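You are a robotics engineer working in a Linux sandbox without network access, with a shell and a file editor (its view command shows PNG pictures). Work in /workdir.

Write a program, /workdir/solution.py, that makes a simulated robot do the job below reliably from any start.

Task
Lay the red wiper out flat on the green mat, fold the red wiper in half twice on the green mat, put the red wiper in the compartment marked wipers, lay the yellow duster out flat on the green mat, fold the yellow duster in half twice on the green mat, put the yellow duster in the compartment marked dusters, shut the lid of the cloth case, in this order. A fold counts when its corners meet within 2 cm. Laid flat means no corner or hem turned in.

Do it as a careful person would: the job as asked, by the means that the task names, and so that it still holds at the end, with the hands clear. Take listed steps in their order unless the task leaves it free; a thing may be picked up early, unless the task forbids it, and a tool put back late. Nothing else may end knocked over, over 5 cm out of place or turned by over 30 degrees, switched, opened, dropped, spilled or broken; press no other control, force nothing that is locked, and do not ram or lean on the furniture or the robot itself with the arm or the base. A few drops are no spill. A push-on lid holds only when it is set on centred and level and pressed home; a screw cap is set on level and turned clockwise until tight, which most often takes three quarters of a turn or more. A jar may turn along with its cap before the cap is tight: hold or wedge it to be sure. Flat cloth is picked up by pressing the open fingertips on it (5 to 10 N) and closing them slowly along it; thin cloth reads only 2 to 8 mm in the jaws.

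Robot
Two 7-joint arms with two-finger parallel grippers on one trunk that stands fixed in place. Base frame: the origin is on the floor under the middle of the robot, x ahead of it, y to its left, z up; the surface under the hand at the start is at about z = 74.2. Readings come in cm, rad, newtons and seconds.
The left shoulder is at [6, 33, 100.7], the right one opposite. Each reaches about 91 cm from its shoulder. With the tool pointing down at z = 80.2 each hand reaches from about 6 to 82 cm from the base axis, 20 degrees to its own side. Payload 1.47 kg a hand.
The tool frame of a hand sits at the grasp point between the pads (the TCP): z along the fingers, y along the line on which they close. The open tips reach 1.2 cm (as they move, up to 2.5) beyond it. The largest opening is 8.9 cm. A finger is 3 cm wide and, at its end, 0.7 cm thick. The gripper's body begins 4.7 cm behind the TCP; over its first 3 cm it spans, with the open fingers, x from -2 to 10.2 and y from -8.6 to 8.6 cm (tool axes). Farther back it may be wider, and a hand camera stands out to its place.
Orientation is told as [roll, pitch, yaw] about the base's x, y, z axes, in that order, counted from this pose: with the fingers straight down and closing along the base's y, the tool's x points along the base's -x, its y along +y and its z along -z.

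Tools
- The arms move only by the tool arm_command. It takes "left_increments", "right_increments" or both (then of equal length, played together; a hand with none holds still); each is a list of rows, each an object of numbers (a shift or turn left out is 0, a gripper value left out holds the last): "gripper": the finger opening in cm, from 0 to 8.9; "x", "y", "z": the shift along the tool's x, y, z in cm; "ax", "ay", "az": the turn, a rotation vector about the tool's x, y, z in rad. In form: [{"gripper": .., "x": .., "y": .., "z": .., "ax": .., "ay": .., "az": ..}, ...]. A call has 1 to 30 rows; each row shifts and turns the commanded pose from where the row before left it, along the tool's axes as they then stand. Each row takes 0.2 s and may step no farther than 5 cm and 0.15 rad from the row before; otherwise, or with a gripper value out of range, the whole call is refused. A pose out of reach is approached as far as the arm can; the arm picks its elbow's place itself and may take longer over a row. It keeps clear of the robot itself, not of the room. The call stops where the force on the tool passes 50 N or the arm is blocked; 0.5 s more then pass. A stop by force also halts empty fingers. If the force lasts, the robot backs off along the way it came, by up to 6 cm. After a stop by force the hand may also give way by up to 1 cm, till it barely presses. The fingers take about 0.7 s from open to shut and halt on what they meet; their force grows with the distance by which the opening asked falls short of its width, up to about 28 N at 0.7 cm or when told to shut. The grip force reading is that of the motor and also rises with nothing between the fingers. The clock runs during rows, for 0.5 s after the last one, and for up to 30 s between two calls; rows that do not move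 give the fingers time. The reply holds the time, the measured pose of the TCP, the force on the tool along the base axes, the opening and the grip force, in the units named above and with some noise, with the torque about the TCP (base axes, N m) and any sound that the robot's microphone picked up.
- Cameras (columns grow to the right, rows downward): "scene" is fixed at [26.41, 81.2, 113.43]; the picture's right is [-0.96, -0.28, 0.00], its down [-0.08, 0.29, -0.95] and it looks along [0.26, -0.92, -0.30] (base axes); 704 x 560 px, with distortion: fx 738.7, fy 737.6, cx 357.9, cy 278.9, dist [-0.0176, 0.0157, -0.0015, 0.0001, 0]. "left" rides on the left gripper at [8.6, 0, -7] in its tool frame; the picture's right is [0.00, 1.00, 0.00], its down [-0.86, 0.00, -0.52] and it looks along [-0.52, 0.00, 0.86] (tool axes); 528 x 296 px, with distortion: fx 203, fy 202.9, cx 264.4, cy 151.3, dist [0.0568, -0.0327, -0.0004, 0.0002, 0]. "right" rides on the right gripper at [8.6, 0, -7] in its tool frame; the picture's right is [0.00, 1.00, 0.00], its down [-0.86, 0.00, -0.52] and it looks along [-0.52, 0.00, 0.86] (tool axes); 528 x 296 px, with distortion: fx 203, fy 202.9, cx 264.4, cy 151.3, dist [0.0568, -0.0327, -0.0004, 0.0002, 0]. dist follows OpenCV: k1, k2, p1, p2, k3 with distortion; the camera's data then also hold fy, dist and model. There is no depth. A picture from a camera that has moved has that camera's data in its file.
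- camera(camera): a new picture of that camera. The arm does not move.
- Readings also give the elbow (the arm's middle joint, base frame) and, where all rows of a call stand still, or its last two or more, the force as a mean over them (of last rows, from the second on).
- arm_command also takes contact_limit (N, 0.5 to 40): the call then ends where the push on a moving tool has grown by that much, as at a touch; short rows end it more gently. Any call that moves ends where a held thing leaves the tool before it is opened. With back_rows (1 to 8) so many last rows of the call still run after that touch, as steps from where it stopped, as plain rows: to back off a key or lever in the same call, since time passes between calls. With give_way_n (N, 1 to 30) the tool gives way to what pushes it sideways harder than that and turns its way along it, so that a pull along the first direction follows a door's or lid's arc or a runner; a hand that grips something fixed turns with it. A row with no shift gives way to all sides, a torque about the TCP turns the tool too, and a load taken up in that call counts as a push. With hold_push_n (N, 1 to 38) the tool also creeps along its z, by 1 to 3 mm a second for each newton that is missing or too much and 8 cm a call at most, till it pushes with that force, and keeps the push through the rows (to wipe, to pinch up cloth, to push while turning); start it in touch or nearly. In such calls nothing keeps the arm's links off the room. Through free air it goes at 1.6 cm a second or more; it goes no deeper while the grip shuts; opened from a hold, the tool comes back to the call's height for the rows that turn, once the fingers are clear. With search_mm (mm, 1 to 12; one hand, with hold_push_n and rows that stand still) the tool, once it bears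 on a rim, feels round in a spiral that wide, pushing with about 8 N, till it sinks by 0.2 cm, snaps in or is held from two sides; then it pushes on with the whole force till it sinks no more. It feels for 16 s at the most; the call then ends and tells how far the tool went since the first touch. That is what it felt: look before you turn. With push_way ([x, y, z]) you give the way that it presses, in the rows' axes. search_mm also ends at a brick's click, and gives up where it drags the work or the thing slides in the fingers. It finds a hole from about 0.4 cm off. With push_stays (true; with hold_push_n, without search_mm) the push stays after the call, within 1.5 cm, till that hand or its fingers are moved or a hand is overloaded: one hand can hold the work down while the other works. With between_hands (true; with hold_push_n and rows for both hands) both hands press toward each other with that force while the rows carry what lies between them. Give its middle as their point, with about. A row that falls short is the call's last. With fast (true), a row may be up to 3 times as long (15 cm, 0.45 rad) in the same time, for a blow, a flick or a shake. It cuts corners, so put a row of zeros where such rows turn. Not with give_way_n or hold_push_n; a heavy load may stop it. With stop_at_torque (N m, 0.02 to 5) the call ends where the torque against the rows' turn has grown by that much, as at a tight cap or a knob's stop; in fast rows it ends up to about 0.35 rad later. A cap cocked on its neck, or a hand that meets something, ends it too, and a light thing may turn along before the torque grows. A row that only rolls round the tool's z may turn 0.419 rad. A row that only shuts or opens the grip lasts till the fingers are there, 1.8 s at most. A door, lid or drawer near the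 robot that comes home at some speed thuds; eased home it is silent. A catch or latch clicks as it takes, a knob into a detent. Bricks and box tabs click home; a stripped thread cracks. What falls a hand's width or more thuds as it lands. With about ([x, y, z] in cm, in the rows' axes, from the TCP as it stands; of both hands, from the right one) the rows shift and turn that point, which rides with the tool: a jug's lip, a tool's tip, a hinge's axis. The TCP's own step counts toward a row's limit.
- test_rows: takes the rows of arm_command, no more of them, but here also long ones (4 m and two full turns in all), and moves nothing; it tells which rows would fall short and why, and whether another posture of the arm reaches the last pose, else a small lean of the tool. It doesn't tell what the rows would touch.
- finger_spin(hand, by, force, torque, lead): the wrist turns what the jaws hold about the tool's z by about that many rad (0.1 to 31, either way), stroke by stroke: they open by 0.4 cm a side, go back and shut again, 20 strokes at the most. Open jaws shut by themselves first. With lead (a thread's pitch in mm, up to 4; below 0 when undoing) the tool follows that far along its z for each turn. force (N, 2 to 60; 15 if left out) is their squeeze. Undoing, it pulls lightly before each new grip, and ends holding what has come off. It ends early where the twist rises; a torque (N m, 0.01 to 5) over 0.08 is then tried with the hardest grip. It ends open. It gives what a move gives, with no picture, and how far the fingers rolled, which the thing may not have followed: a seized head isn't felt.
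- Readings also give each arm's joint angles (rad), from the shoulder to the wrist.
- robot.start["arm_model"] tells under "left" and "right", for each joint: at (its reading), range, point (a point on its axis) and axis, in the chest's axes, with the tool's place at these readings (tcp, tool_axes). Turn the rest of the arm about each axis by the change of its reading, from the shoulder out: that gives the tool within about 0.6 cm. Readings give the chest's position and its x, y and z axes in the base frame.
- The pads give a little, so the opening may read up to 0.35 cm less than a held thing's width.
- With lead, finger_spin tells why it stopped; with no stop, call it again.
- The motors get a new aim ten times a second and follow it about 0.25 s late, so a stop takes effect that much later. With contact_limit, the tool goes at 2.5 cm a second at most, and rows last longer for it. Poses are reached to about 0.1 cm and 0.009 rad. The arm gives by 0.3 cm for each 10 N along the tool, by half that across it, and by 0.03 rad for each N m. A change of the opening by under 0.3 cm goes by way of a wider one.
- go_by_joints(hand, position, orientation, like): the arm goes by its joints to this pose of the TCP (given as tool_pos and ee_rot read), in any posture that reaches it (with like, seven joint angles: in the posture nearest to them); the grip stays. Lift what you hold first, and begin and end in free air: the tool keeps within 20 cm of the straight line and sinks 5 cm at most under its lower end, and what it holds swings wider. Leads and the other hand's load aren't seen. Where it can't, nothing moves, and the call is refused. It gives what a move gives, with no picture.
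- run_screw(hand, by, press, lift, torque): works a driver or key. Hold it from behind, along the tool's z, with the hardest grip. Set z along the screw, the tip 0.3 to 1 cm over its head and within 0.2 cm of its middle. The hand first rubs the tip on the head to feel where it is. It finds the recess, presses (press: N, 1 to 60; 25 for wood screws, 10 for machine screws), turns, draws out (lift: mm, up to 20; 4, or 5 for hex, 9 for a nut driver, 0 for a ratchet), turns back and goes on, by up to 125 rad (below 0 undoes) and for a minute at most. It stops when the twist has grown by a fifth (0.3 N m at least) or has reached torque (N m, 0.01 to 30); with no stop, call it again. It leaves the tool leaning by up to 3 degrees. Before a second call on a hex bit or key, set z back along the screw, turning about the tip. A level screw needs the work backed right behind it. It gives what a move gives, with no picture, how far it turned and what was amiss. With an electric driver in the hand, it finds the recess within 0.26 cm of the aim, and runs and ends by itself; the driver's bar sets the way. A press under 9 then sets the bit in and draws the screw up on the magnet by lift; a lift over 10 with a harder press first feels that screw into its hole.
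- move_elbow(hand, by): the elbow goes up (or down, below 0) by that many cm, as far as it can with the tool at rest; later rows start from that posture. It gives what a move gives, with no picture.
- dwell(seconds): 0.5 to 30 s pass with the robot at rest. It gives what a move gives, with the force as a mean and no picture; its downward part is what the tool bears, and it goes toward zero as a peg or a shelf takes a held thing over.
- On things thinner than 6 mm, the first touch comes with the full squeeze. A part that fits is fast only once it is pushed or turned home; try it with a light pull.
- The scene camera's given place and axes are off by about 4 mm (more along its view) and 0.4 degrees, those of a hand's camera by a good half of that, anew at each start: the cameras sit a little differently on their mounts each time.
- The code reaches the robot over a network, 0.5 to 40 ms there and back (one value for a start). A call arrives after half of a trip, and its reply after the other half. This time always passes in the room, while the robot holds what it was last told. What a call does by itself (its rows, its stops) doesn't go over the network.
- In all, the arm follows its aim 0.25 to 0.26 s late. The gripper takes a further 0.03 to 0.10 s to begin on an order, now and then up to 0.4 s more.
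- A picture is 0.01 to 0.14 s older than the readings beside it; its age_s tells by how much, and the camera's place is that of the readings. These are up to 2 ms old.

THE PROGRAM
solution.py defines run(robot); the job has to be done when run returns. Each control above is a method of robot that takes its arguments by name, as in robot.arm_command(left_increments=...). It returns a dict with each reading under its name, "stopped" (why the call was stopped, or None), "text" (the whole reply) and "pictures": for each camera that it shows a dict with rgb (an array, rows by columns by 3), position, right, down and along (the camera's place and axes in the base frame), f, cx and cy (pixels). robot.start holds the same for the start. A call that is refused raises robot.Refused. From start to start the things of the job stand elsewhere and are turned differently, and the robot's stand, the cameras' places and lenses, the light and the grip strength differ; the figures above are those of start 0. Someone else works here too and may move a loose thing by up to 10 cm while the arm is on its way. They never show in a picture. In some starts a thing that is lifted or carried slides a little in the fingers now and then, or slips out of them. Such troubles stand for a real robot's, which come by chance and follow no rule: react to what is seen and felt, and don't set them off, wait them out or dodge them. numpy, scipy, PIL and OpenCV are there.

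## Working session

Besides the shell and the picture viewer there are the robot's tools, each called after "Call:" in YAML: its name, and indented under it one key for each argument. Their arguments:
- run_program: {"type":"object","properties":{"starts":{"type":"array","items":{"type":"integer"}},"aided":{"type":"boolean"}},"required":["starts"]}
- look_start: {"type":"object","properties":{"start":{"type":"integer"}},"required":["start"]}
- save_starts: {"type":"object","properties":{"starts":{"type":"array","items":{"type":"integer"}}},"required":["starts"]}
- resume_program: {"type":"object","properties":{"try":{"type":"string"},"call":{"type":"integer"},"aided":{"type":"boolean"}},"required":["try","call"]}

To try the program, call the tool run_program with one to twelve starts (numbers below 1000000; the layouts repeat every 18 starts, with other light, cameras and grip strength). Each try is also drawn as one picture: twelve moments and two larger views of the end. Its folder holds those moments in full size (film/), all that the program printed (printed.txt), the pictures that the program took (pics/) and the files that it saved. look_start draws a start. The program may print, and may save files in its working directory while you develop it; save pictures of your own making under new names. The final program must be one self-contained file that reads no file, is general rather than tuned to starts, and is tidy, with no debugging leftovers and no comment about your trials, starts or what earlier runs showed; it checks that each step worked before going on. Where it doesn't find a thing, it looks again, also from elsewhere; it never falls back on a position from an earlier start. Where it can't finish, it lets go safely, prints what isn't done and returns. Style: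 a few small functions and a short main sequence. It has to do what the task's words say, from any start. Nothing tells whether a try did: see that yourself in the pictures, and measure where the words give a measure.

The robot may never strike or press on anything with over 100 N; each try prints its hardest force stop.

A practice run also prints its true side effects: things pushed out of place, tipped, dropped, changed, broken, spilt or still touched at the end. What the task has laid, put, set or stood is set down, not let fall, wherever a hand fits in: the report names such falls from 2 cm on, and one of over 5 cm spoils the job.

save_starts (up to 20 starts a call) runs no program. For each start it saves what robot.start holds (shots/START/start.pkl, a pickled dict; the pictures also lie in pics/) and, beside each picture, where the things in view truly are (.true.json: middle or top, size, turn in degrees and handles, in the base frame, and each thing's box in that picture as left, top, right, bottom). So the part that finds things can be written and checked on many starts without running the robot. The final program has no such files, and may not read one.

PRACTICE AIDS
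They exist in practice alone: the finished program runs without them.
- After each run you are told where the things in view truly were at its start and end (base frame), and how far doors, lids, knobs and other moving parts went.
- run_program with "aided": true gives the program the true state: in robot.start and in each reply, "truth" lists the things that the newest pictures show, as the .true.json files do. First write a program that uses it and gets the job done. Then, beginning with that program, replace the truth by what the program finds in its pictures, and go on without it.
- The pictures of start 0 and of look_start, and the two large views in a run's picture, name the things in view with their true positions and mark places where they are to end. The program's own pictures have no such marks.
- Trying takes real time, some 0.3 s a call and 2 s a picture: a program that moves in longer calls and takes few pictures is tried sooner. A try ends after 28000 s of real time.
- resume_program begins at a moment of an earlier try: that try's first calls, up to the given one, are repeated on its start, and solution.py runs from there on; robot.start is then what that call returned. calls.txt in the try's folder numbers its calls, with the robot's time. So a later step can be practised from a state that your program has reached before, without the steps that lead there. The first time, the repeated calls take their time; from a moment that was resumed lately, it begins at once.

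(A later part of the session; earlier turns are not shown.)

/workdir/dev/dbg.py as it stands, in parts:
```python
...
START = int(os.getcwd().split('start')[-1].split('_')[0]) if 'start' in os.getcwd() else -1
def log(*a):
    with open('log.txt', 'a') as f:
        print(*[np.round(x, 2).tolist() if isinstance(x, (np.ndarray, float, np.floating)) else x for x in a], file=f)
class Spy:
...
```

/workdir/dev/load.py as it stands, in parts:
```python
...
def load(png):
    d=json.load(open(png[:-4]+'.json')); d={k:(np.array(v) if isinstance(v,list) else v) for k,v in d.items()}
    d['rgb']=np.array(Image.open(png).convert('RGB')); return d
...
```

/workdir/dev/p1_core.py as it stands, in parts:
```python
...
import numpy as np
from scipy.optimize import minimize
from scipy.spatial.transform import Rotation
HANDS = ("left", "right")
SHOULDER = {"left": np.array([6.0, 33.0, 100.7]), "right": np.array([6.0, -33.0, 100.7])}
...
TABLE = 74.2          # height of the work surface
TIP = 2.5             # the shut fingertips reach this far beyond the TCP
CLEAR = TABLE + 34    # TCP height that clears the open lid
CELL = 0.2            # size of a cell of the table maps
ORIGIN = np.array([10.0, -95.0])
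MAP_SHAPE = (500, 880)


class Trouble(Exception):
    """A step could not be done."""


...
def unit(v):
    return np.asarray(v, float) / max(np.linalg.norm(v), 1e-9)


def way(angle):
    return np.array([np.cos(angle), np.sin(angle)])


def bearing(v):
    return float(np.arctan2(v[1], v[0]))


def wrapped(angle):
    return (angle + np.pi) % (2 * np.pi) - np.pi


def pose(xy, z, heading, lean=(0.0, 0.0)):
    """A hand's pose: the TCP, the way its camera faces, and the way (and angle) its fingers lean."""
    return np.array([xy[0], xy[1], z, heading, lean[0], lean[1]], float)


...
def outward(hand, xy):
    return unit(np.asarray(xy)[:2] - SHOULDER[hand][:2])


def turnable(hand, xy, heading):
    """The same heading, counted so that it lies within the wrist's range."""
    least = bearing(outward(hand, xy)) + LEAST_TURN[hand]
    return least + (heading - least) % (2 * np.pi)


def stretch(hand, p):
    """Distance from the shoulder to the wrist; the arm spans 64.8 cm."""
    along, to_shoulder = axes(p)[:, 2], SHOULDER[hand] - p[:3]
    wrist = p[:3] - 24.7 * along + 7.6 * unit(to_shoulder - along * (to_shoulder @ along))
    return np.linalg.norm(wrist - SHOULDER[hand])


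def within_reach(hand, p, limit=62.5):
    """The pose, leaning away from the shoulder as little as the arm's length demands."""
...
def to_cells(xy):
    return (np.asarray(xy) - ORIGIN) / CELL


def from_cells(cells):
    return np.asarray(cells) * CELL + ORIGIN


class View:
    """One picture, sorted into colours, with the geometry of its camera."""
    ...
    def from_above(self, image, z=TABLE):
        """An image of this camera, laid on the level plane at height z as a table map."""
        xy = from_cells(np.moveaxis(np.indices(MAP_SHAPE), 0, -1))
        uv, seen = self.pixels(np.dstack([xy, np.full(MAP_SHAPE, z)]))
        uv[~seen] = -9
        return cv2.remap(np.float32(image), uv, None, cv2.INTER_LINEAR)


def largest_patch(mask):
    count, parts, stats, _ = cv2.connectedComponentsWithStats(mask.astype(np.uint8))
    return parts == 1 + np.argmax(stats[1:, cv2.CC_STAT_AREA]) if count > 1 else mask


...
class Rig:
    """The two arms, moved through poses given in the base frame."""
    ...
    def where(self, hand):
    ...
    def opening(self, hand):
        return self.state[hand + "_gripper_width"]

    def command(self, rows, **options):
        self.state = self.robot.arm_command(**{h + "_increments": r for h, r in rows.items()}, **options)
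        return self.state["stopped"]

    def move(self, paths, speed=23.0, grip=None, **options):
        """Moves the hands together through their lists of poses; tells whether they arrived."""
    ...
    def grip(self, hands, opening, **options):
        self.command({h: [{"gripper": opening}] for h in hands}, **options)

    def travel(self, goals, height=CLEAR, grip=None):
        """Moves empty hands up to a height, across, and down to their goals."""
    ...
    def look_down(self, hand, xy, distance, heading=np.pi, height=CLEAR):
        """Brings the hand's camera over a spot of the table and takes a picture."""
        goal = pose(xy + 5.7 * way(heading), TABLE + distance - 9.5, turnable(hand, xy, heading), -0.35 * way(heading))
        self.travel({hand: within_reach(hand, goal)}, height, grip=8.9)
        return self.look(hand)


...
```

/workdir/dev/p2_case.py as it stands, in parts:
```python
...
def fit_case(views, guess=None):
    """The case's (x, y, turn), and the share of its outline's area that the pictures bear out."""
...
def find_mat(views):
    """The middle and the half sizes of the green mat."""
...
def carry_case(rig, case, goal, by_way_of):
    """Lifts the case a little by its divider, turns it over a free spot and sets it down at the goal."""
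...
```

View /workdir/start0/pics/000_scene.png

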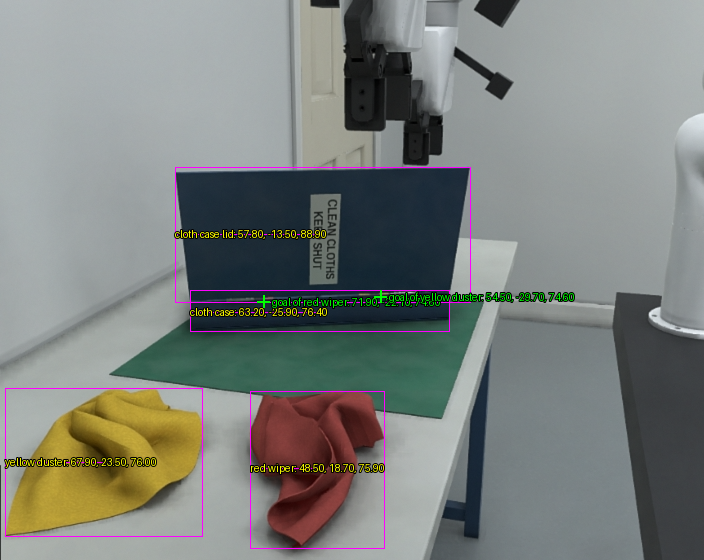

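```bash
cd /workdir && cat dev/mont.py dev/load.py dev/tops.py && python3 dev/mont.py 3 528 runs/007_start0/pics/0{21,35,44,50,59,65,74,80,93}_left.png
```

```text
import sys, glob
from PIL import Image, ImageDraw
def mont(files, out, cols=3, w=528):
    ims=[Image.open(f).convert('RGB') for f in files]
    ims=[i.resize((w,int(i.height*w/i.width)),Image.LANCZOS) for i in ims]
    rows=[ims[i:i+cols] for i in range(0,len(ims),cols)]
    H=[max(i.height for i in r) for r in rows]
    W=Image.new('RGB',(cols*w,sum(H))); k=0
    for j,r in enumerate(rows):
        for i,im in enumerate(r):
            W.paste(im,(i*w,sum(H[:j]))); ImageDraw.Draw(W).text((i*w+3,sum(H[:j])+3),files[k].replace('runs/','').replace('pics/',''),fill='cyan'); k+=1
    W.save(out)
if __name__=='__main__':
    cols=int(sys.argv[1]); w=int(sys.argv[2])
    mont(sys.argv[3:],'dev/m.png',cols,w)
import json, glob, numpy as np
from PIL import Image
def load(png):
    d=json.load(open(png[:-4]+'.json')); d={k:(np.array(v) if isinstance(v,list) else v) for k,v in d.items()}
    d['rgb']=np.array(Image.open(png).convert('RGB')); return d
def grid(tiles,cols,out='dev/m.png'):
    import cv2
    h=max(t.shape[0] for t in tiles); w=max(t.shape[1] for t in tiles)
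    T=[np.pad(t,((0,h-t.shape[0]),(0,w-t.shape[1]),(0,0))) for t in tiles]
    while len(T)%cols: T.append(np.zeros_like(T[0]))
    cv2.imwrite(out,np.vstack([np.hstack(T[i:i+cols]) for i in range(0,len(T),cols)])[...,::-1])
# top views of the pictures taken before each 'outline' log line
import sys,re
exec(open('dev/load.py').read());exec(open('dev/p1_core.py').read())
def top(f,c,half=32,sc=1):
    v=View(load(f)); im=np.dstack([v.from_above(v.camera['rgb'][...,i],TABLE+.3) for i in range(3)])
    i,j=np.int32(to_cells(c)); n=int(half/CELL); im=np.pad(im,((n,n),(n,n),(0,0)))[i:i+2*n,j:j+2*n][::-1,::-1]
    return np.ascontiguousarray(cv2.resize(np.uint8(im),None,fx=sc,fy=sc,interpolation=cv2.INTER_AREA))
if __name__=='__main__':
    tiles=[];cols=int(sys.argv[1])
    for d in sys.argv[2:]:
        L=open(d+'/log.txt').read().split('\n'); row=[]
        for k,l in enumerate(L):
            if l.startswith('outline'):
                f=re.search(r"pics/\w+.png",[x for x in L[:k] if 'pics/' in x][-1]).group(0)
                c=eval(re.search(r'\[.*?\]',l).group(0)); t=top(d+'/'+f,c,25,.8)
                cv2.putText(t,d[9:]+' '+f[5:8]+' '+l.split()[1][:3],(2,12),0,.4,(0,0,255)); row.append(t)
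        row=row[:cols]; tiles+=row+[np.zeros_like(row[0])]*(cols-len(row))
    grid(tiles,cols)
```

View /workdir/dev/m.png

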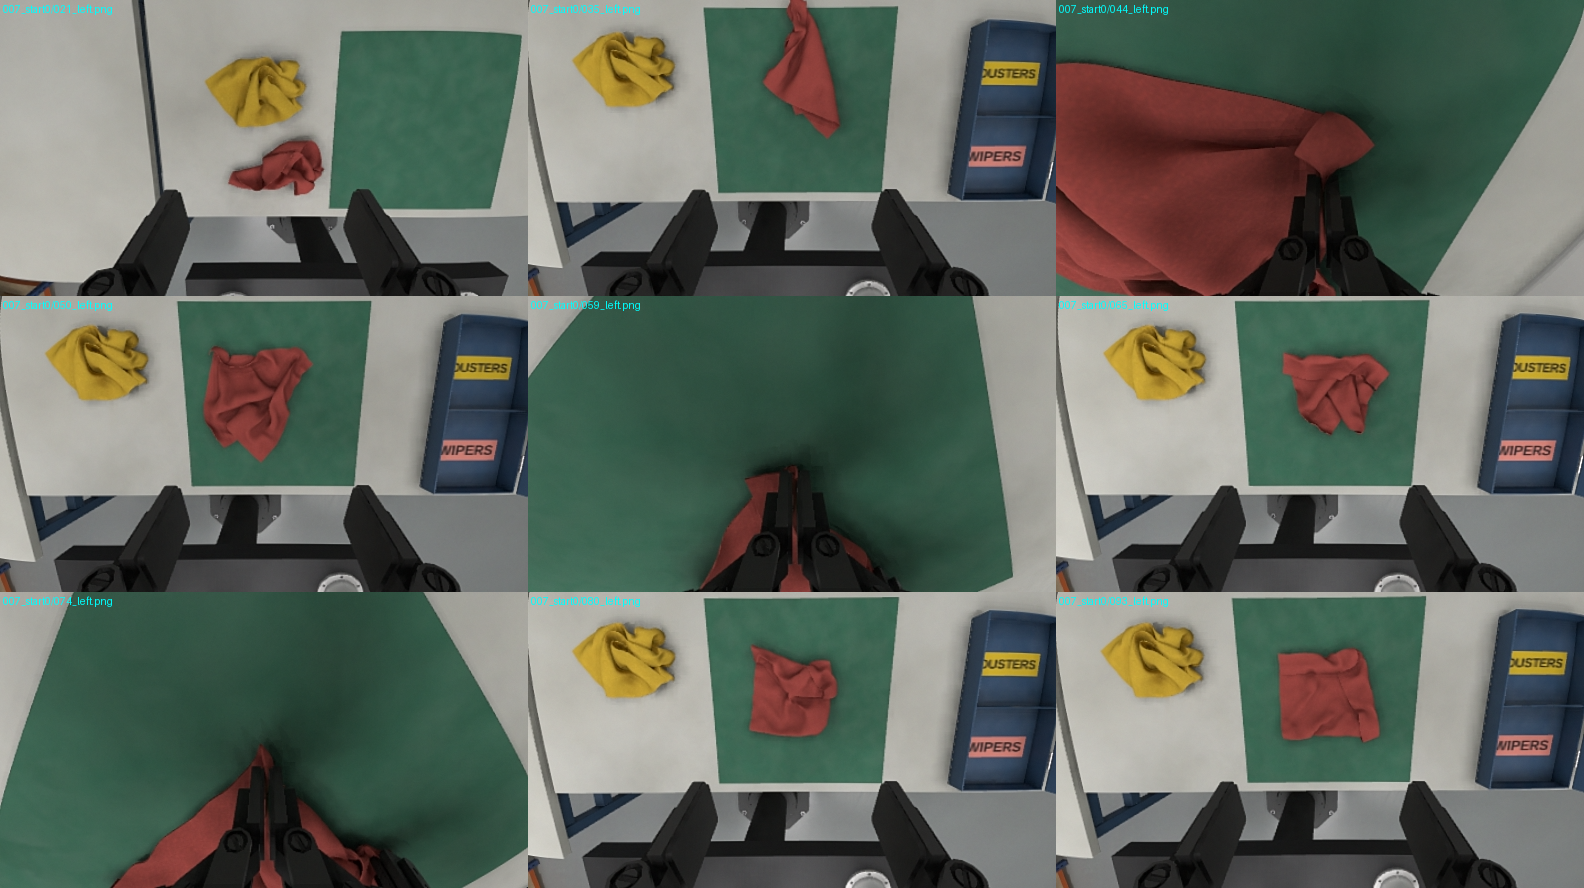

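```bash
cd /workdir && for s in 2 6 7; do echo == $s; grep -n -B2 -i "force\|passed" runs/007_start$s/log.txt | cut -c1-260 | head -14; done; python3 - <<'E'
import pickle,glob,numpy as np
for s in range(0,18,2):
    d=pickle.load(open(f'shots/{s}/start.pkl','rb')); p=d['pictures']['scene']
    print(s,np.round(p['position'],0),np.round(p['along'],2),round(p['f']))
E
cat shots/0/pics/000_left.true.json | head -c 1500
```

```text
== 2
23-  grip [8.0]
24-#20 t=58.3 real=124 l:[61.52, 7.58, 87.89] f=[0.4, -0.3, 0.0] w=0.37 j7=0.005 
25:#21 t=59.8 real=131 l:[69.17, 7.44, 79.05] f=[-0.6, -0.4, 0.7] w=0.37 j7=0.026 stopped in row 4 (left hand): the force on the tool passed its limit at 50 N (the readings are from after the 
--
37-#31 t=79.0 real=174 l:[50.83, 4.74, 79.38] f=[0.3, 0.6, -0.4] w=0.39 j7=0.592 
38-  grip [27.7]
39:#32 t=85.2 real=205 l:[69.17, 7.81, 79.56] f=[-0.2, -1.0, -1.1] w=0.39 j7=-0.005 stopped in row 28 (left hand): the force on the tool passed its limit at 50 N (the readings are from after the
--
52-  grip [27.8]
53-#43 t=114.3 real=299 l:[66.01, 7.83, 82.9] f=[0.5, -0.4, -0.6] w=0.35 j7=-0.031 
54:#44 t=115.5 real=306 l:[69.07, 7.86, 79.09] f=[-0.3, -2.0, -0.2] w=0.35 j7=0.005 stopped in row 2 (left hand): the force on the tool passed its limit at 50 N (the readings are from after the 
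== 6
67-#48 t=100.1 real=188 l:[62.18, -10.27, 79.15] f=[-33.3, 11.3, 5.5] w=0.42 j7=-0.115 r:[54.61, -17.46, 79.28] f=[34.1, -10.6, -5.5] w=0.29 j7=1.293 
68-  grip [27.6, 27.4]
69:#49 t=103.2 real=207 l:[46.02, -9.01, 109.97] f=[-2.1, -3.2, 0.6] w=0.42 j7=0.508 r:[43.32, -18.6, 109.92] f=[0.9, 2.3, 1.6] w=0.29 j7=0.639 stopped in row 13 (left hand): the force on the tool passed its limit at 64 N (the readings are from after the left 
== 7
56-#41 t=110.4 real=275 l:[48.76, -1.97, 79.99] f=[-10.6, 3.8, 7.9] w=4.32 j7=1.655 r:[60.66, -7.88, 78.94] f=[11.3, -4.9, -8.2] w=4.11 j7=-0.66 
57-#42 t=111.4 real=278 l:[48.73, -1.98, 87.92] f=[-11.2, 2.9, 5.7] w=4.32 j7=1.703 r:[60.63, -7.92, 86.83] f=[12.2, -2.1, -6.9] w=4.11 j7=-0.665 
58:#43 t=112.6 real=280 r:[59.04, -11.19, 89.32] f=[3.5, -0.4, -0.6] w=4.29 j7=-0.574 stopped in row 4 (left hand): the force on the tool passed its limit at 50 N (the readings are from after the 
0 [ 26.  81. 113.] [ 0.26 -0.92 -0.3 ] 739
2 [ 29. 106. 122.] [ 0.06 -0.91 -0.4 ] 704
4 [ 59.  86. 130.] [-0.19 -0.86 -0.46] 666
6 [ 65.  82. 124.] [-0.19 -0.89 -0.42] 693
8 [ 14. -85. 129.] [ 0.36  0.81 -0.47] 589
10 [ -1. 120. 119.] [ 0.38 -0.89 -0.25] 739
12 [ 66. 127. 131.] [-0.21 -0.92 -0.34] 739
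14 [  62. -107.  129.] [ 0.    0.88 -0.47] 592
16 [ 16.  82. 106.] [ 0.4  -0.9  -0.19] 739
{"time_s": 0.0, "things": [{"name": "red wiper", "centre": [48.5, 18.7, 75.9], "corners": [[44.7, 33.2, 74.9], [43.5, 11.4, 74.2], [55.6, 12.3, 76.8], [47.4, 32.3, 74.9]], "top_z": 79.9, "box": [213, 81, 333, 151]}, {"name": "green mat", "top": [58.7, -14.0, 74.2], "size": [42.0, 42.5], "yaw": -90.0}, {"name": "compartment marked wipers", "top": [71.9, -22.1, 74.6], "size": [18.6, 18.6], "yaw": 113.0}, {"name": "yellow duster", "centre": [67.9, 23.5, 76.0], "corners": [[59.5, 30.4, 75.4], [63.6, 15.0, 75.1], [73.8, 17.3, 74.2], [69.6, 38.0, 74.1]], "top_z": 80.3, "box": [245, 155, 334, 210]}, {"name": "compartment marked dusters", "top": [54.5, -29.7, 74.6], "size": [18.6, 18.6], "yaw": 113.0}, {"name": "cloth case lid", "centre": [57.8, -13.5, 88.9], "handles": [[56.5, -10.4, 98.1]], "moves": "turns", "axis": [-0.92, -0.4, 0.0], "pivot": [59.3, -16.8, 78.9], "now": 110.0, "shut_open": [0.0, 110.0], "box": [-37, 84, 147, 277]}, {"name": "cloth case", "centre": [63.2, -25.9, 76.4], "size": [19.4, 38.4, 4.5], "yaw": 113.0, "tilt": 0, "foot_top_z": [74.2, 78.7], "box": [14, 79, 156, 215]}]}
```

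```bash
cd /workdir && head -30 runs/007_start2/log.txt | cut -c1-200; ls runs/007_start2/pics/*.png | head -20; python3 dev/mont.py 3 520 runs/007_start2/film/0{3,4,5}*.png $(ls runs/007_start2/pics/*left.png | sed -n 2,4p)
```

```text
#1 t=5.4 real=5 l:[42.04, 39.89, 110.13] f=[-0.2, 0.1, 0.2] w=8.89 j7=-0.358 
#2 t=11.6 real=12 r:[58.48, -5.03, 118.6] f=[-1.0, -0.2, -0.5] w=8.91 j7=0.55 
#3 pic ['pics/005_right.png']
#4 t=14.1 real=17 r:[57.99, -34.89, 118.83] f=[0.0, 0.2, -0.3] w=8.91 j7=-0.014 
#5 pic ['pics/007_right.png']
case [52.98, -31.11, 4.44] 0.96 mat [44.6, 10.9] [20.6, 20.7]
#6 t=19.6 real=24 r:[52.24, -33.12, 84.12] f=[0.8, 0.2, -1.4] w=2.55 j7=-1.393 
#7 t=20.7 real=26 r:[52.67, -32.92, 78.75] f=[0.8, -0.3, 0.0] w=2.55 j7=-1.461 
#8 t=21.9 real=27 r:[52.36, -32.84, 78.65] f=[-5.9, 2.0, 1.7] w=0.33 j7=-1.459 
#9 t=25.6 real=32 r:[42.96, -38.45, 80.08] f=[-0.4, -0.3, -11.3] w=0.33 j7=-1.71 
#10 t=26.7 real=35 r:[42.7, -38.01, 78.65] f=[-1.4, -3.2, -2.5] w=0.33 j7=-1.733 
#11 t=28.8 real=37 r:[42.63, -38.02, 78.57] f=[0.4, 0.4, -0.5] w=2.01 j7=-1.735 
#12 t=29.8 real=38 r:[42.47, -37.91, 85.83] f=[0.8, 0.3, -0.1] w=2.01 j7=-1.607 
#13 t=33.7 real=42 r:[36.69, -27.17, 110.12] f=[0.0, -0.3, 0.7] w=2.01 j7=0.15 
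#14 t=35.3 real=45 l:[42.84, 48.93, 114.64] f=[-0.7, -0.7, 0.2] w=8.89 j7=-0.63 
#15 pic ['pics/020_left.png']
outline 229.04 False [30.34, 45.27] [21.08, 17.18]
#16 t=38.3 real=49 l:[33.6, 54.29, 83.38] f=[-0.1, 0.0, -0.6] w=5.18 j7=-1.126 
#17 t=39.5 real=52 l:[33.34, 54.21, 77.16] f=[0.7, 0.0, 0.2] w=5.18 j7=-1.105 
#18 t=50.4 real=94 l:[33.43, 54.33, 76.75] f=[-0.7, 0.2, 7.2] w=0.37 j7=-1.103 
  grip [8.6]
#19 t=51.6 real=99 l:[33.34, 54.06, 79.42] f=[0.0, 0.3, -0.4] w=0.37 j7=-1.115 
  grip [8.0]
#20 t=58.3 real=124 l:[61.52, 7.58, 87.89] f=[0.4, -0.3, 0.0] w=0.37 j7=0.005 
#21 t=59.8 real=131 l:[69.17, 7.44, 79.05] f=[-0.6, -0.4, 0.7] w=0.37 j7=0.026 stopped in row 4 (left hand): the force on the tool passed its limit at 50 N (the readings are from after the 
#22 t=60.9 real=134 l:[69.12, 7.49, 78.96] f=[-2.3, -1.1, -0.1] w=4.34 j7=0.03 
#23 t=62.0 real=135 l:[68.9, 7.49, 87.07] f=[-0.3, -0.3, 0.4] w=4.34 j7=0.058 
#24 t=62.8 real=136 l:[68.9, 7.49, 87.06] f=[0.2, -0.2, -0.5] w=4.34 j7=0.058 
#25 t=63.7 real=136 l:[69.04, 7.67, 95.15] f=[1.4, 0.7, -0.5] w=4.34 j7=0.08 
#26 t=67.8 real=141 l:[24.5, 45.56, 114.33] f=[-0.1, -0.5, 0.0] w=8.88 j7=-0.838 
runs/007_start2/pics/000_left.png
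runs/007_start2/pics/000_right.png
runs/007_start2/pics/000_scene.png
runs/007_start2/pics/005_right.png
runs/007_start2/pics/007_right.png
runs/007_start2/pics/020_left.png
runs/007_start2/pics/036_left.png
runs/007_start2/pics/051_left.png
runs/007_start2/pics/066_left.png
runs/007_start2/pics/068_left.png
runs/007_start2/pics/076_left.png
runs/007_start2/pics/082_left.png
runs/007_start2/pics/090_left.png
runs/007_start2/pics/096_left.png
runs/007_start2/pics/106_left.png
runs/007_start2/pics/116_left.png
```

View /workdir/dev/m.png

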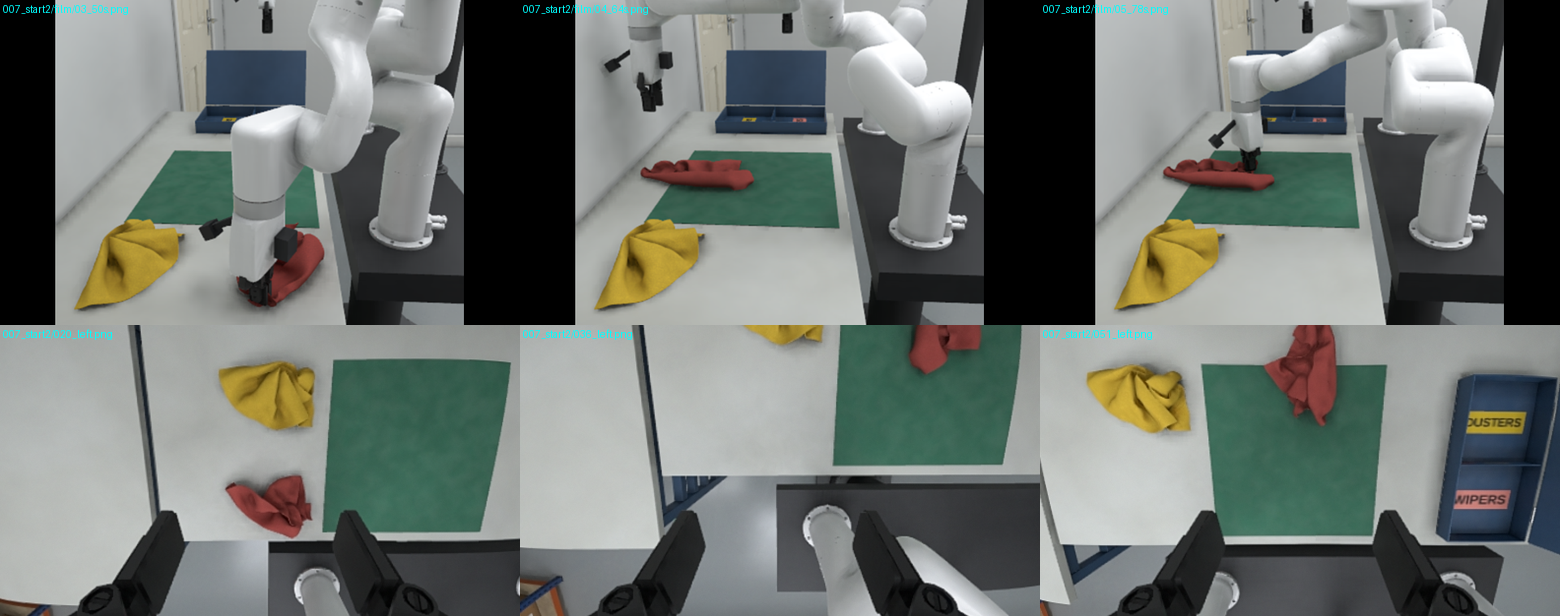

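```bash
cd /workdir
cat > dev/p3_cloth.py <<'E'


# ---------------------------------------------------------------- cloth: seeing

SIDE = 28.0


class Outline:
    """The outline of a cloth on the table, seen from above."""

    STEP = 0.25

    def __init__(self, view, colour, least_y):
        cover = view.from_above(view.colour[colour], TABLE + 0.3) > 0.5
        cover[:, :int(to_cells([0, least_y])[1])] = False
        self.cover = largest_patch(cv2.morphologyEx(cover.astype(np.uint8), cv2.MORPH_OPEN, np.ones((3, 3))) > 0)
        self.area = self.cover.sum() * CELL ** 2
        self.whole = False
        if self.area < 40:
            return
        hidden = view.from_above(view.clear, TABLE + 0.3) < 0.5
        self.whole = not (hidden & (cv2.dilate(self.cover.astype(np.uint8), np.ones((3, 3))) > 0)).any()
        edge = max(cv2.findContours(self.cover.astype(np.uint8), cv2.RETR_EXTERNAL, cv2.CHAIN_APPROX_NONE)[0], key=len)
        edge = gaussian_filter1d(from_cells(edge[:, 0, ::-1]), 1.0, axis=0, mode="wrap")
        run = np.concatenate([[0], np.cumsum(np.linalg.norm(np.diff(edge, axis=0), axis=1))])
        self.edge = np.stack([np.interp(np.arange(0, run[-1], self.STEP), run, e) for e in edge.T], 1)
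        self.middle = from_cells(np.argwhere(self.cover).mean(0))

    def corners(self, arm=4.0, widest=2.65):
        """The places where the outline juts out: (point, direction into the cloth, angle)."""
        k = int(arm / self.STEP)
        before, after = np.roll(self.edge, k, 0) - self.edge, np.roll(self.edge, -k, 0) - self.edge
        sense = np.sign(cross(self.edge, np.roll(self.edge, -1, 0)).sum())
        angle = np.arctan2(sense * cross(after, before), (after * before).sum(1)) % (2 * np.pi)
        sharpest = (angle == minimum_filter1d(angle, k + 1, mode="wrap")) & (angle < widest)
        return [Corner(self.edge[i], way(bearing(after[i]) + sense * angle[i] / 2), angle[i]) for i in np.flatnonzero(sharpest)]

    def straying(self, a, b):
        """How far the cloth stands out beyond the line from a to b, and how far its edge falls short of it."""
        along = unit(b - a)
        out = cross(along, self.edge - a) * -np.sign(cross(along, self.middle - a))
        slot = np.int32(((self.edge - a) @ along) // 2)
        short = [-out[slot == s].max() for s in range(int(np.linalg.norm(b - a) // 2)) if (slot == s).any()]
        return out.max(), np.mean(np.maximum(short, 0))

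    def box(self):
        """The corners of the smallest rectangle round the cloth."""
        return np.array(cv2.boxPoints(cv2.minAreaRect(np.float32(self.edge))), float)

    def sides(self):
        return np.sort(np.linalg.norm(np.diff(self.box()[:3], axis=0), axis=1))


# ---------------------------------------------------------------- cloth: handling

PINCH_Z = TABLE + TIP + 0.3
PINCH = 4.8


def clearance(left, right):
    """The gap between the two arms with their hands and cameras, seen from above."""
    share = np.linspace(0, 1, 25)[:, None]
    parts = []
    for hand, p in zip(HANDS, (left, right)):
        arm = SHOULDER[hand][:2] + share * (p[:2] - SHOULDER[hand][:2])
        body = p[:2] + np.array([[-9, 0], [-5, 0], [0, 5], [0, -5]]) @ [way(p[3]), way(p[3] + np.pi / 2)]
        parts.append((np.vstack([arm, body]), np.r_[np.full(len(arm), 6.0), np.full(len(body), 3.5)]))
    (a, ra), (b, rb) = parts
    return (np.linalg.norm(a[:, None] - b, axis=-1) - ra[:, None] - rb).min()


def grasps(hand, corner, inset=3.0):
    """The poses in which a hand can pinch a corner, closing toward it."""
    xy = corner.point + inset * corner.inward
    found = []
    for turn in (np.pi / 2, -np.pi / 2):
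        p = pose(xy, PINCH_Z, turnable(hand, xy, bearing(corner.inward) + turn))
        if abs(p[3] - bearing(outward(hand, xy)) - np.pi) < 2.8 and 22 < stretch(hand, p) < 65.5:
            found.append(p)
    return found


def ease(hand, p):
    """How far the wrist is from the middle of its range."""
    return abs(p[3] - bearing(outward(hand, p)) - np.pi)


def best_pair(lefts, rights):
    """The most comfortable pair of poses for the two hands, and its cost."""
    pairs = [(max(0, 6 - clearance(a, b)) ** 2 / 8 + 0.15 * (ease("left", a) + ease("right", b)), {"left": a, "right": b})
             for a in lefts for b in rights if clearance(a, b) > 1.5 and a[1] > b[1] - 12]
    return min(pairs, key=lambda p: p[0], default=(np.inf, None))


def pinch(rig, goals, opening=PINCH, force=7.0, height=TABLE + 14):
    """Presses the open fingertips on the cloth and shuts them; tells whether every hand holds cloth."""
    goals = {h: within_reach(h, p, 63.8) for h, p in goals.items()}
    if not rig.travel({h: p + [0, 0, 6, 0, 0, 0] for h, p in goals.items()}, height, grip=opening):
        log('travel short')
        return False
    rig.move({h: [p] for h, p in goals.items()}, speed=15)
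    rows = [{}, {}] + [{"gripper": float(w), "x": 0.002} for w in np.linspace(opening, 0, int(opening / 0.4) + 1)[1:]]
    rig.command({h: rows for h in goals}, hold_push_n=force)
    log('  grip', [rig.state[h + '_grip_force'] for h in goals])
    rig.grip(goals, 0)
    log('  grip', [rig.state[h + '_grip_force'] for h in goals])
    rig.move({h: [p + [0, 0, 2.5, 0, 0, 0]] for h, p in goals.items()}, speed=5, grip=0)
    log('  grip', [rig.state[h + '_grip_force'] for h in goals])
    return holding(rig, goals)


def holding(rig, hands):
    return all(0.1 < rig.opening(h) < 2.5 for h in hands)


def let_go(rig, hands, opening=PINCH):
    rig.grip(hands, opening)
    rig.move({h: [within_reach(h, rig.where(h) + [0, 0, 8, 0, 0, 0])] for h in hands})


def smooth_off(rig, hands, opening=PINCH + 1.0, force=4.0):
    """Opens the fingers while they press on the cloth, which draws the pinched ridge flat again."""
    rows = [{}, {}] + [{"gripper": float(w), "x": 0.002} for w in np.linspace(0.6, opening, int(opening / 0.5))]
    rig.command({h: rows for h in hands}, hold_push_n=force)
    rig.move({h: [within_reach(h, rig.where(h) + [0, 0, 8, 0, 0, 0])] for h in hands})


def carry(rig, paths, speed=20.0, **options):
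    """Moves hands that hold cloth; tells whether they arrived and still hold it."""
    paths = {h: [within_reach(h, p) for p in path] for h, path in paths.items()}
    return rig.move(paths, speed, grip=0, **options) and holding(rig, paths)


def drag_out(rig, hand, end, direction, heading, length=40.0):
    """Lifts the held cloth till it hangs free and draws it out over the table, up to the end point."""
    here, top, low = rig.where(hand), TABLE + TIP + length, TABLE + TIP + 1.5
    start = end - (length - 2) * direction
    path = [pose(here, TABLE + 28, here[3]), pose(start, top, heading)]
    path += [pose(start + (end - start) * s, top + (low - top) * s, heading) for s in (0.25, 0.5, 0.75, 1)]
    return carry(rig, {hand: path})


def lay_out(rig, centre, sense, most):
    """Lifts the cloth by both hands, pulls it taut and lays it down round a centre, drawing it along x."""
    here = {h: rig.where(h) for h in HANDS}
    gap = (here["left"] - here["right"])[:2]
    first, span, turn = here["right"][:2] + gap / 2, np.linalg.norm(gap), wrapped(np.pi / 2 - bearing(gap))
    floor = TABLE + TIP

    def both(stages):
        return {h: [pose(xy + side * width / 2 * way(bearing(gap) + turn * s), floor + z,
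                         np.clip(here[h][3] + turn * s, *(bearing(outward(h, xy + [0, side * width / 2])) + np.pi + np.array([-2.8, 2.8]))))
                    for xy, z, s, width in stages] for h, side in zip(HANDS, (1, -1))}

    start = centre - [sense * 19, 0]
    rise = [(first, 14, 0, span)] + [(first + (start - first) * s, 14 + 20 * min(1, 2 * s), s, span) for s in (0.33, 0.67, 1)]
    if not carry(rig, both(rise)):
        return False
    carry(rig, both([(start, 34, 1, max(span, most))]), speed=2.5, contact_limit=2.5)
    taut = np.linalg.norm((rig.where("left") - rig.where("right"))[:3])
    log('  span', span, '->', taut)
    rig.robot.camera(camera='scene')
    fall = [(centre + [sense * x, 0], z, 1, taut - 0.6) for x, z in ((-17, 27), (-7, 18), (3, 9), (12, 0.7))]
    return carry(rig, both(fall))
E
python3 - <<'E'
import re
s=open('/workdir/dev/p1_core.py').read()
s=s.replace("import cv2\n","from collections import namedtuple\n\nimport cv2\n").replace("from scipy.optimize","from scipy.ndimage import gaussian_filter1d, minimum_filter1d\nfrom scipy.optimize")
s=s.replace("def way(angle):","def cross(a, b):\n    return a[..., 0] * b[..., 1] - a[..., 1] * b[..., 0]\n\n\ndef way(angle):")
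s=s.replace("class Trouble(Exception):",'Corner = namedtuple("Corner", "point inward angle")\n\n\nclass Trouble(Exception):').replace("MAP_SHAPE = (500, 880)\n\n\n","MAP_SHAPE = (500, 880)\n\n")
open('/workdir/dev/p1_core.py','w').write(s)
E
cat > dev/e7.py <<'E'
def rest(hand, mat):
    xy = np.array([min(mat[0] - 8, 40), (mat[1] + 40 if hand == 'left' else min(mat[1] - 38, -48))])
    return pose(xy, CLEAR + 2, turnable(hand, xy, np.pi))

def setup(robot):
    robot = Spy(robot); rig = Rig(robot)
    views = [View(robot.start['pictures'][h]) for h in HANDS]
    rig.travel({'left': rest('left', [50, 0])})
    for y in (-5, -35):
        views.append(rig.look_down('right', np.array([64., y]), 54))
    case, q = fit_case(views)
    mat, half = find_mat(views)
    log('case', case, q, 'mat', mat, half)
    park = np.array([*(mat + [-2, -47]), -np.pi/2])
    carry_case(rig, case, park, mat + [0, -35])
    rig.travel({'right': rest('right', mat)})
    return robot, rig, mat

def choose_side(o, drawn, held):
    corners = o.corners(); last = min(c.point @ drawn for c in corners); options = []
    for t in corners:
        for q in corners:
            d = np.linalg.norm(t.point - q.point)
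            if not 18 < d < 1.2*SIDE or t.point @ drawn > min(q.point @ drawn, last + 6): continue
            out, short = o.straying(t.point, q.point)
            cost = abs(d - SIDE)/4 + out/2 + short/2 + abs(t.angle - np.pi/2)*1.5 + abs(q.angle - np.pi/2) + (t.point @ drawn - last)/4
            cost += 1.0 * any(np.linalg.norm(q.point - p) < 7 for p in held)
            for a, b in ((t, q), (q, t)):
                more, goals = best_pair(grasps('left', a), grasps('right', b))
                if goals: options.append((cost + more, goals, d))
    return min(options, key=lambda x: x[0], default=(None, None, None))

def run(robot):
    robot, rig, mat = setup(robot)
    colour = ['red', 'yellow'][START % 2]
    def see(hand, xy, d=50):
        v = rig.look_down(hand, np.array(xy), d, height=TABLE+14); o = Outline(v, colour, mat[1]-33); log('outline', o.area, o.whole, o.middle, o.sides()); return o
    def away(hand):
        if np.linalg.norm(rig.where(hand)[:3] - rest(hand, mat)[:3]) > 3: rig.travel({hand: rest(hand, mat)}, CLEAR)
    def sense_of(o):
        l, r = rig.where('left')[:2], rig.where('right')[:2]
        return -1 if cross(l - r, o.middle - r) < 0 else 1
    c = np.array([np.clip(52, mat[0]-4, mat[0]+4), np.clip(0, mat[1]-3, mat[1]+2)])
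    end = np.array([min(mat[0] + 19, 65), min(mat[1] + 15, 14)]); direction = way(0.7)
    o = see('left', mat + [0 if colour == 'red' else 8, 38]); origin = o.middle; lays = 0
    for attempt in range(3):
        tips = sorted(o.corners(), key=lambda k: -np.linalg.norm(k.point - origin))
        goal = next(min(g, key=lambda p: ease('left', p)) for g in (grasps('left', t) for t in tips) if g)
        if not (pinch(rig, {'left': goal}) and drag_out(rig, 'left', end, direction, bearing(direction) + np.pi/2)):
            log('drag failed'); let_go(rig, ['left']); o = see('left', o.middle); origin = o.middle; continue
        o = see('right', end - 24*direction + [4, -4], 46); origin = end
        length = np.linalg.norm(o.edge - end, axis=1).max(); log('kite', length)
        options = []
        for q in o.corners(widest=2.8):
            d = np.linalg.norm(q.point - end)
            if 17 < d < min(length - 4, 31):
                more, goals = best_pair([rig.where('left')], grasps('right', q, 2.0))
                if goals: options.append((more - abs(cross(direction, q.point - end))/2 + abs(d - 25)/4 + q.angle, goals['right'], q))
        if options and (length > 31 or attempt):
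            _, goal, q = min(options, key=lambda x: x[0]); log('kink', q.point, q.angle)
            if pinch(rig, {'right': goal}): break
            let_go(rig, ['right'])
        let_go(rig, ['left']); away('right'); o = see('left', c)
    sense = 1
    for k in range(5):
        log('laid', lay_out(rig, c, sense, SIDE + 3))
        held = [rig.where(h)[:2] for h in HANDS]
        if k and START // 2 % 2: smooth_off(rig, HANDS)
        else: let_go(rig, HANDS)
        eye = 'left' if c[1] > 0 else 'right'
        away('right' if eye == 'left' else 'left')
        for retry in range(2):
            o = see(eye, c + [1, 0], 46)
            if o.area > .95*o.sides().prod() and o.sides()[0] > 23 and o.sides()[1] - o.sides()[0] < 1.5: log('FLAT'); print('flat', k); return
            if k == 4: return
            cost, goals, d = choose_side(o, np.array([sense, 0.]), held)
            log('side', cost, d, goals and goals['left'][:4], goals and goals['right'][:4])
            if not goals: return
            if pinch(rig, goals): break
            log('pinch failed'); let_go(rig, HANDS); away('right' if eye == 'left' else 'left')
        sense = sense_of(o)
E
cat > dev/b.sh <<'E'
#!/bin/bash
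cd /workdir; cat dev/p1_core.py dev/p2_case.py dev/p3_cloth.py dev/dbg.py "$@" > solution.py; python3 -c "import ast;ast.parse(open('solution.py').read())"
E
chmod +x dev/b.sh; dev/b.sh dev/e7.py; python3 - <<'E'
import os; os.chdir('/workdir')
exec(open('solution.py').read()); exec(open('dev/load.py').read())
for f in ['035','050','080','093']:
    o=Outline(View(load(f'runs/007_start0/pics/{f}_left.png')),'red',-47)
    print(f,[(np.round(c.point,1).tolist(),int(np.degrees(c.angle)),int(np.degrees(bearing(c.inward)))) for c in o.corners()], o.middle.round(1))
    print(choose_side(o,np.array([1.,0]),[]))
E
```

```text
035 [([52.3, -21.5], 95, 12), ([81.3, -12.1], 72, -142), ([65.1, -6.0], 100, -89)] [ 65.9 -15.6]
(None, None, None)
050 [([67.7, -22.7], 99, 94), ([70.8, -0.8], 76, -153), ([56.2, 2.4], 147, -83), ([48.2, -1.9], 102, -17), ([44.6, -11.1], 94, 3)] [59.4 -9.1]
(np.float64(5.164733921800414), {'left': array([68.08827266, -2.09319474, 77.        ,  2.03438316,  0.        ,
        0.        ]), 'right': array([ 47.5997572 , -10.96596254,  77.        ,   1.62973729,
         0.        ,   0.        ])}, np.float64(28.154337900319998))
080 [([51.1, -19.2], 127, 38), ([61.8, -22.6], 135, 90), ([67.6, -19.8], 103, 157), ([70.4, -3.4], 64, -138), ([51.7, -2.1], 93, -54)] [ 59.3 -11.9]
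(np.float64(10.059041818720656), {'left': array([68.12571731, -5.35656249, 77.        ,  2.29912756,  0.        ,
        0.        ]), 'right': array([ 53.41720731, -17.34309007,  77.        ,   2.24631103,
         0.        ,   0.        ])}, np.float64(24.971275020188955))
093 [([49.5, -26.2], 101, 49), ([69.8, -20.3], 120, 158), ([68.5, -2.9], 98, -131), ([49.5, -3.1], 102, -46)] [ 58.9 -13.8]
(np.float64(3.1327501778830165), {'left': array([51.59776671, -5.29197858, 77.        ,  3.90019643,  0.        ,
        0.        ]), 'right': array([ 51.43877278, -23.92954016,  77.        ,   2.42629825,
         0.        ,   0.        ])}, np.float64(23.079739125786464))
```

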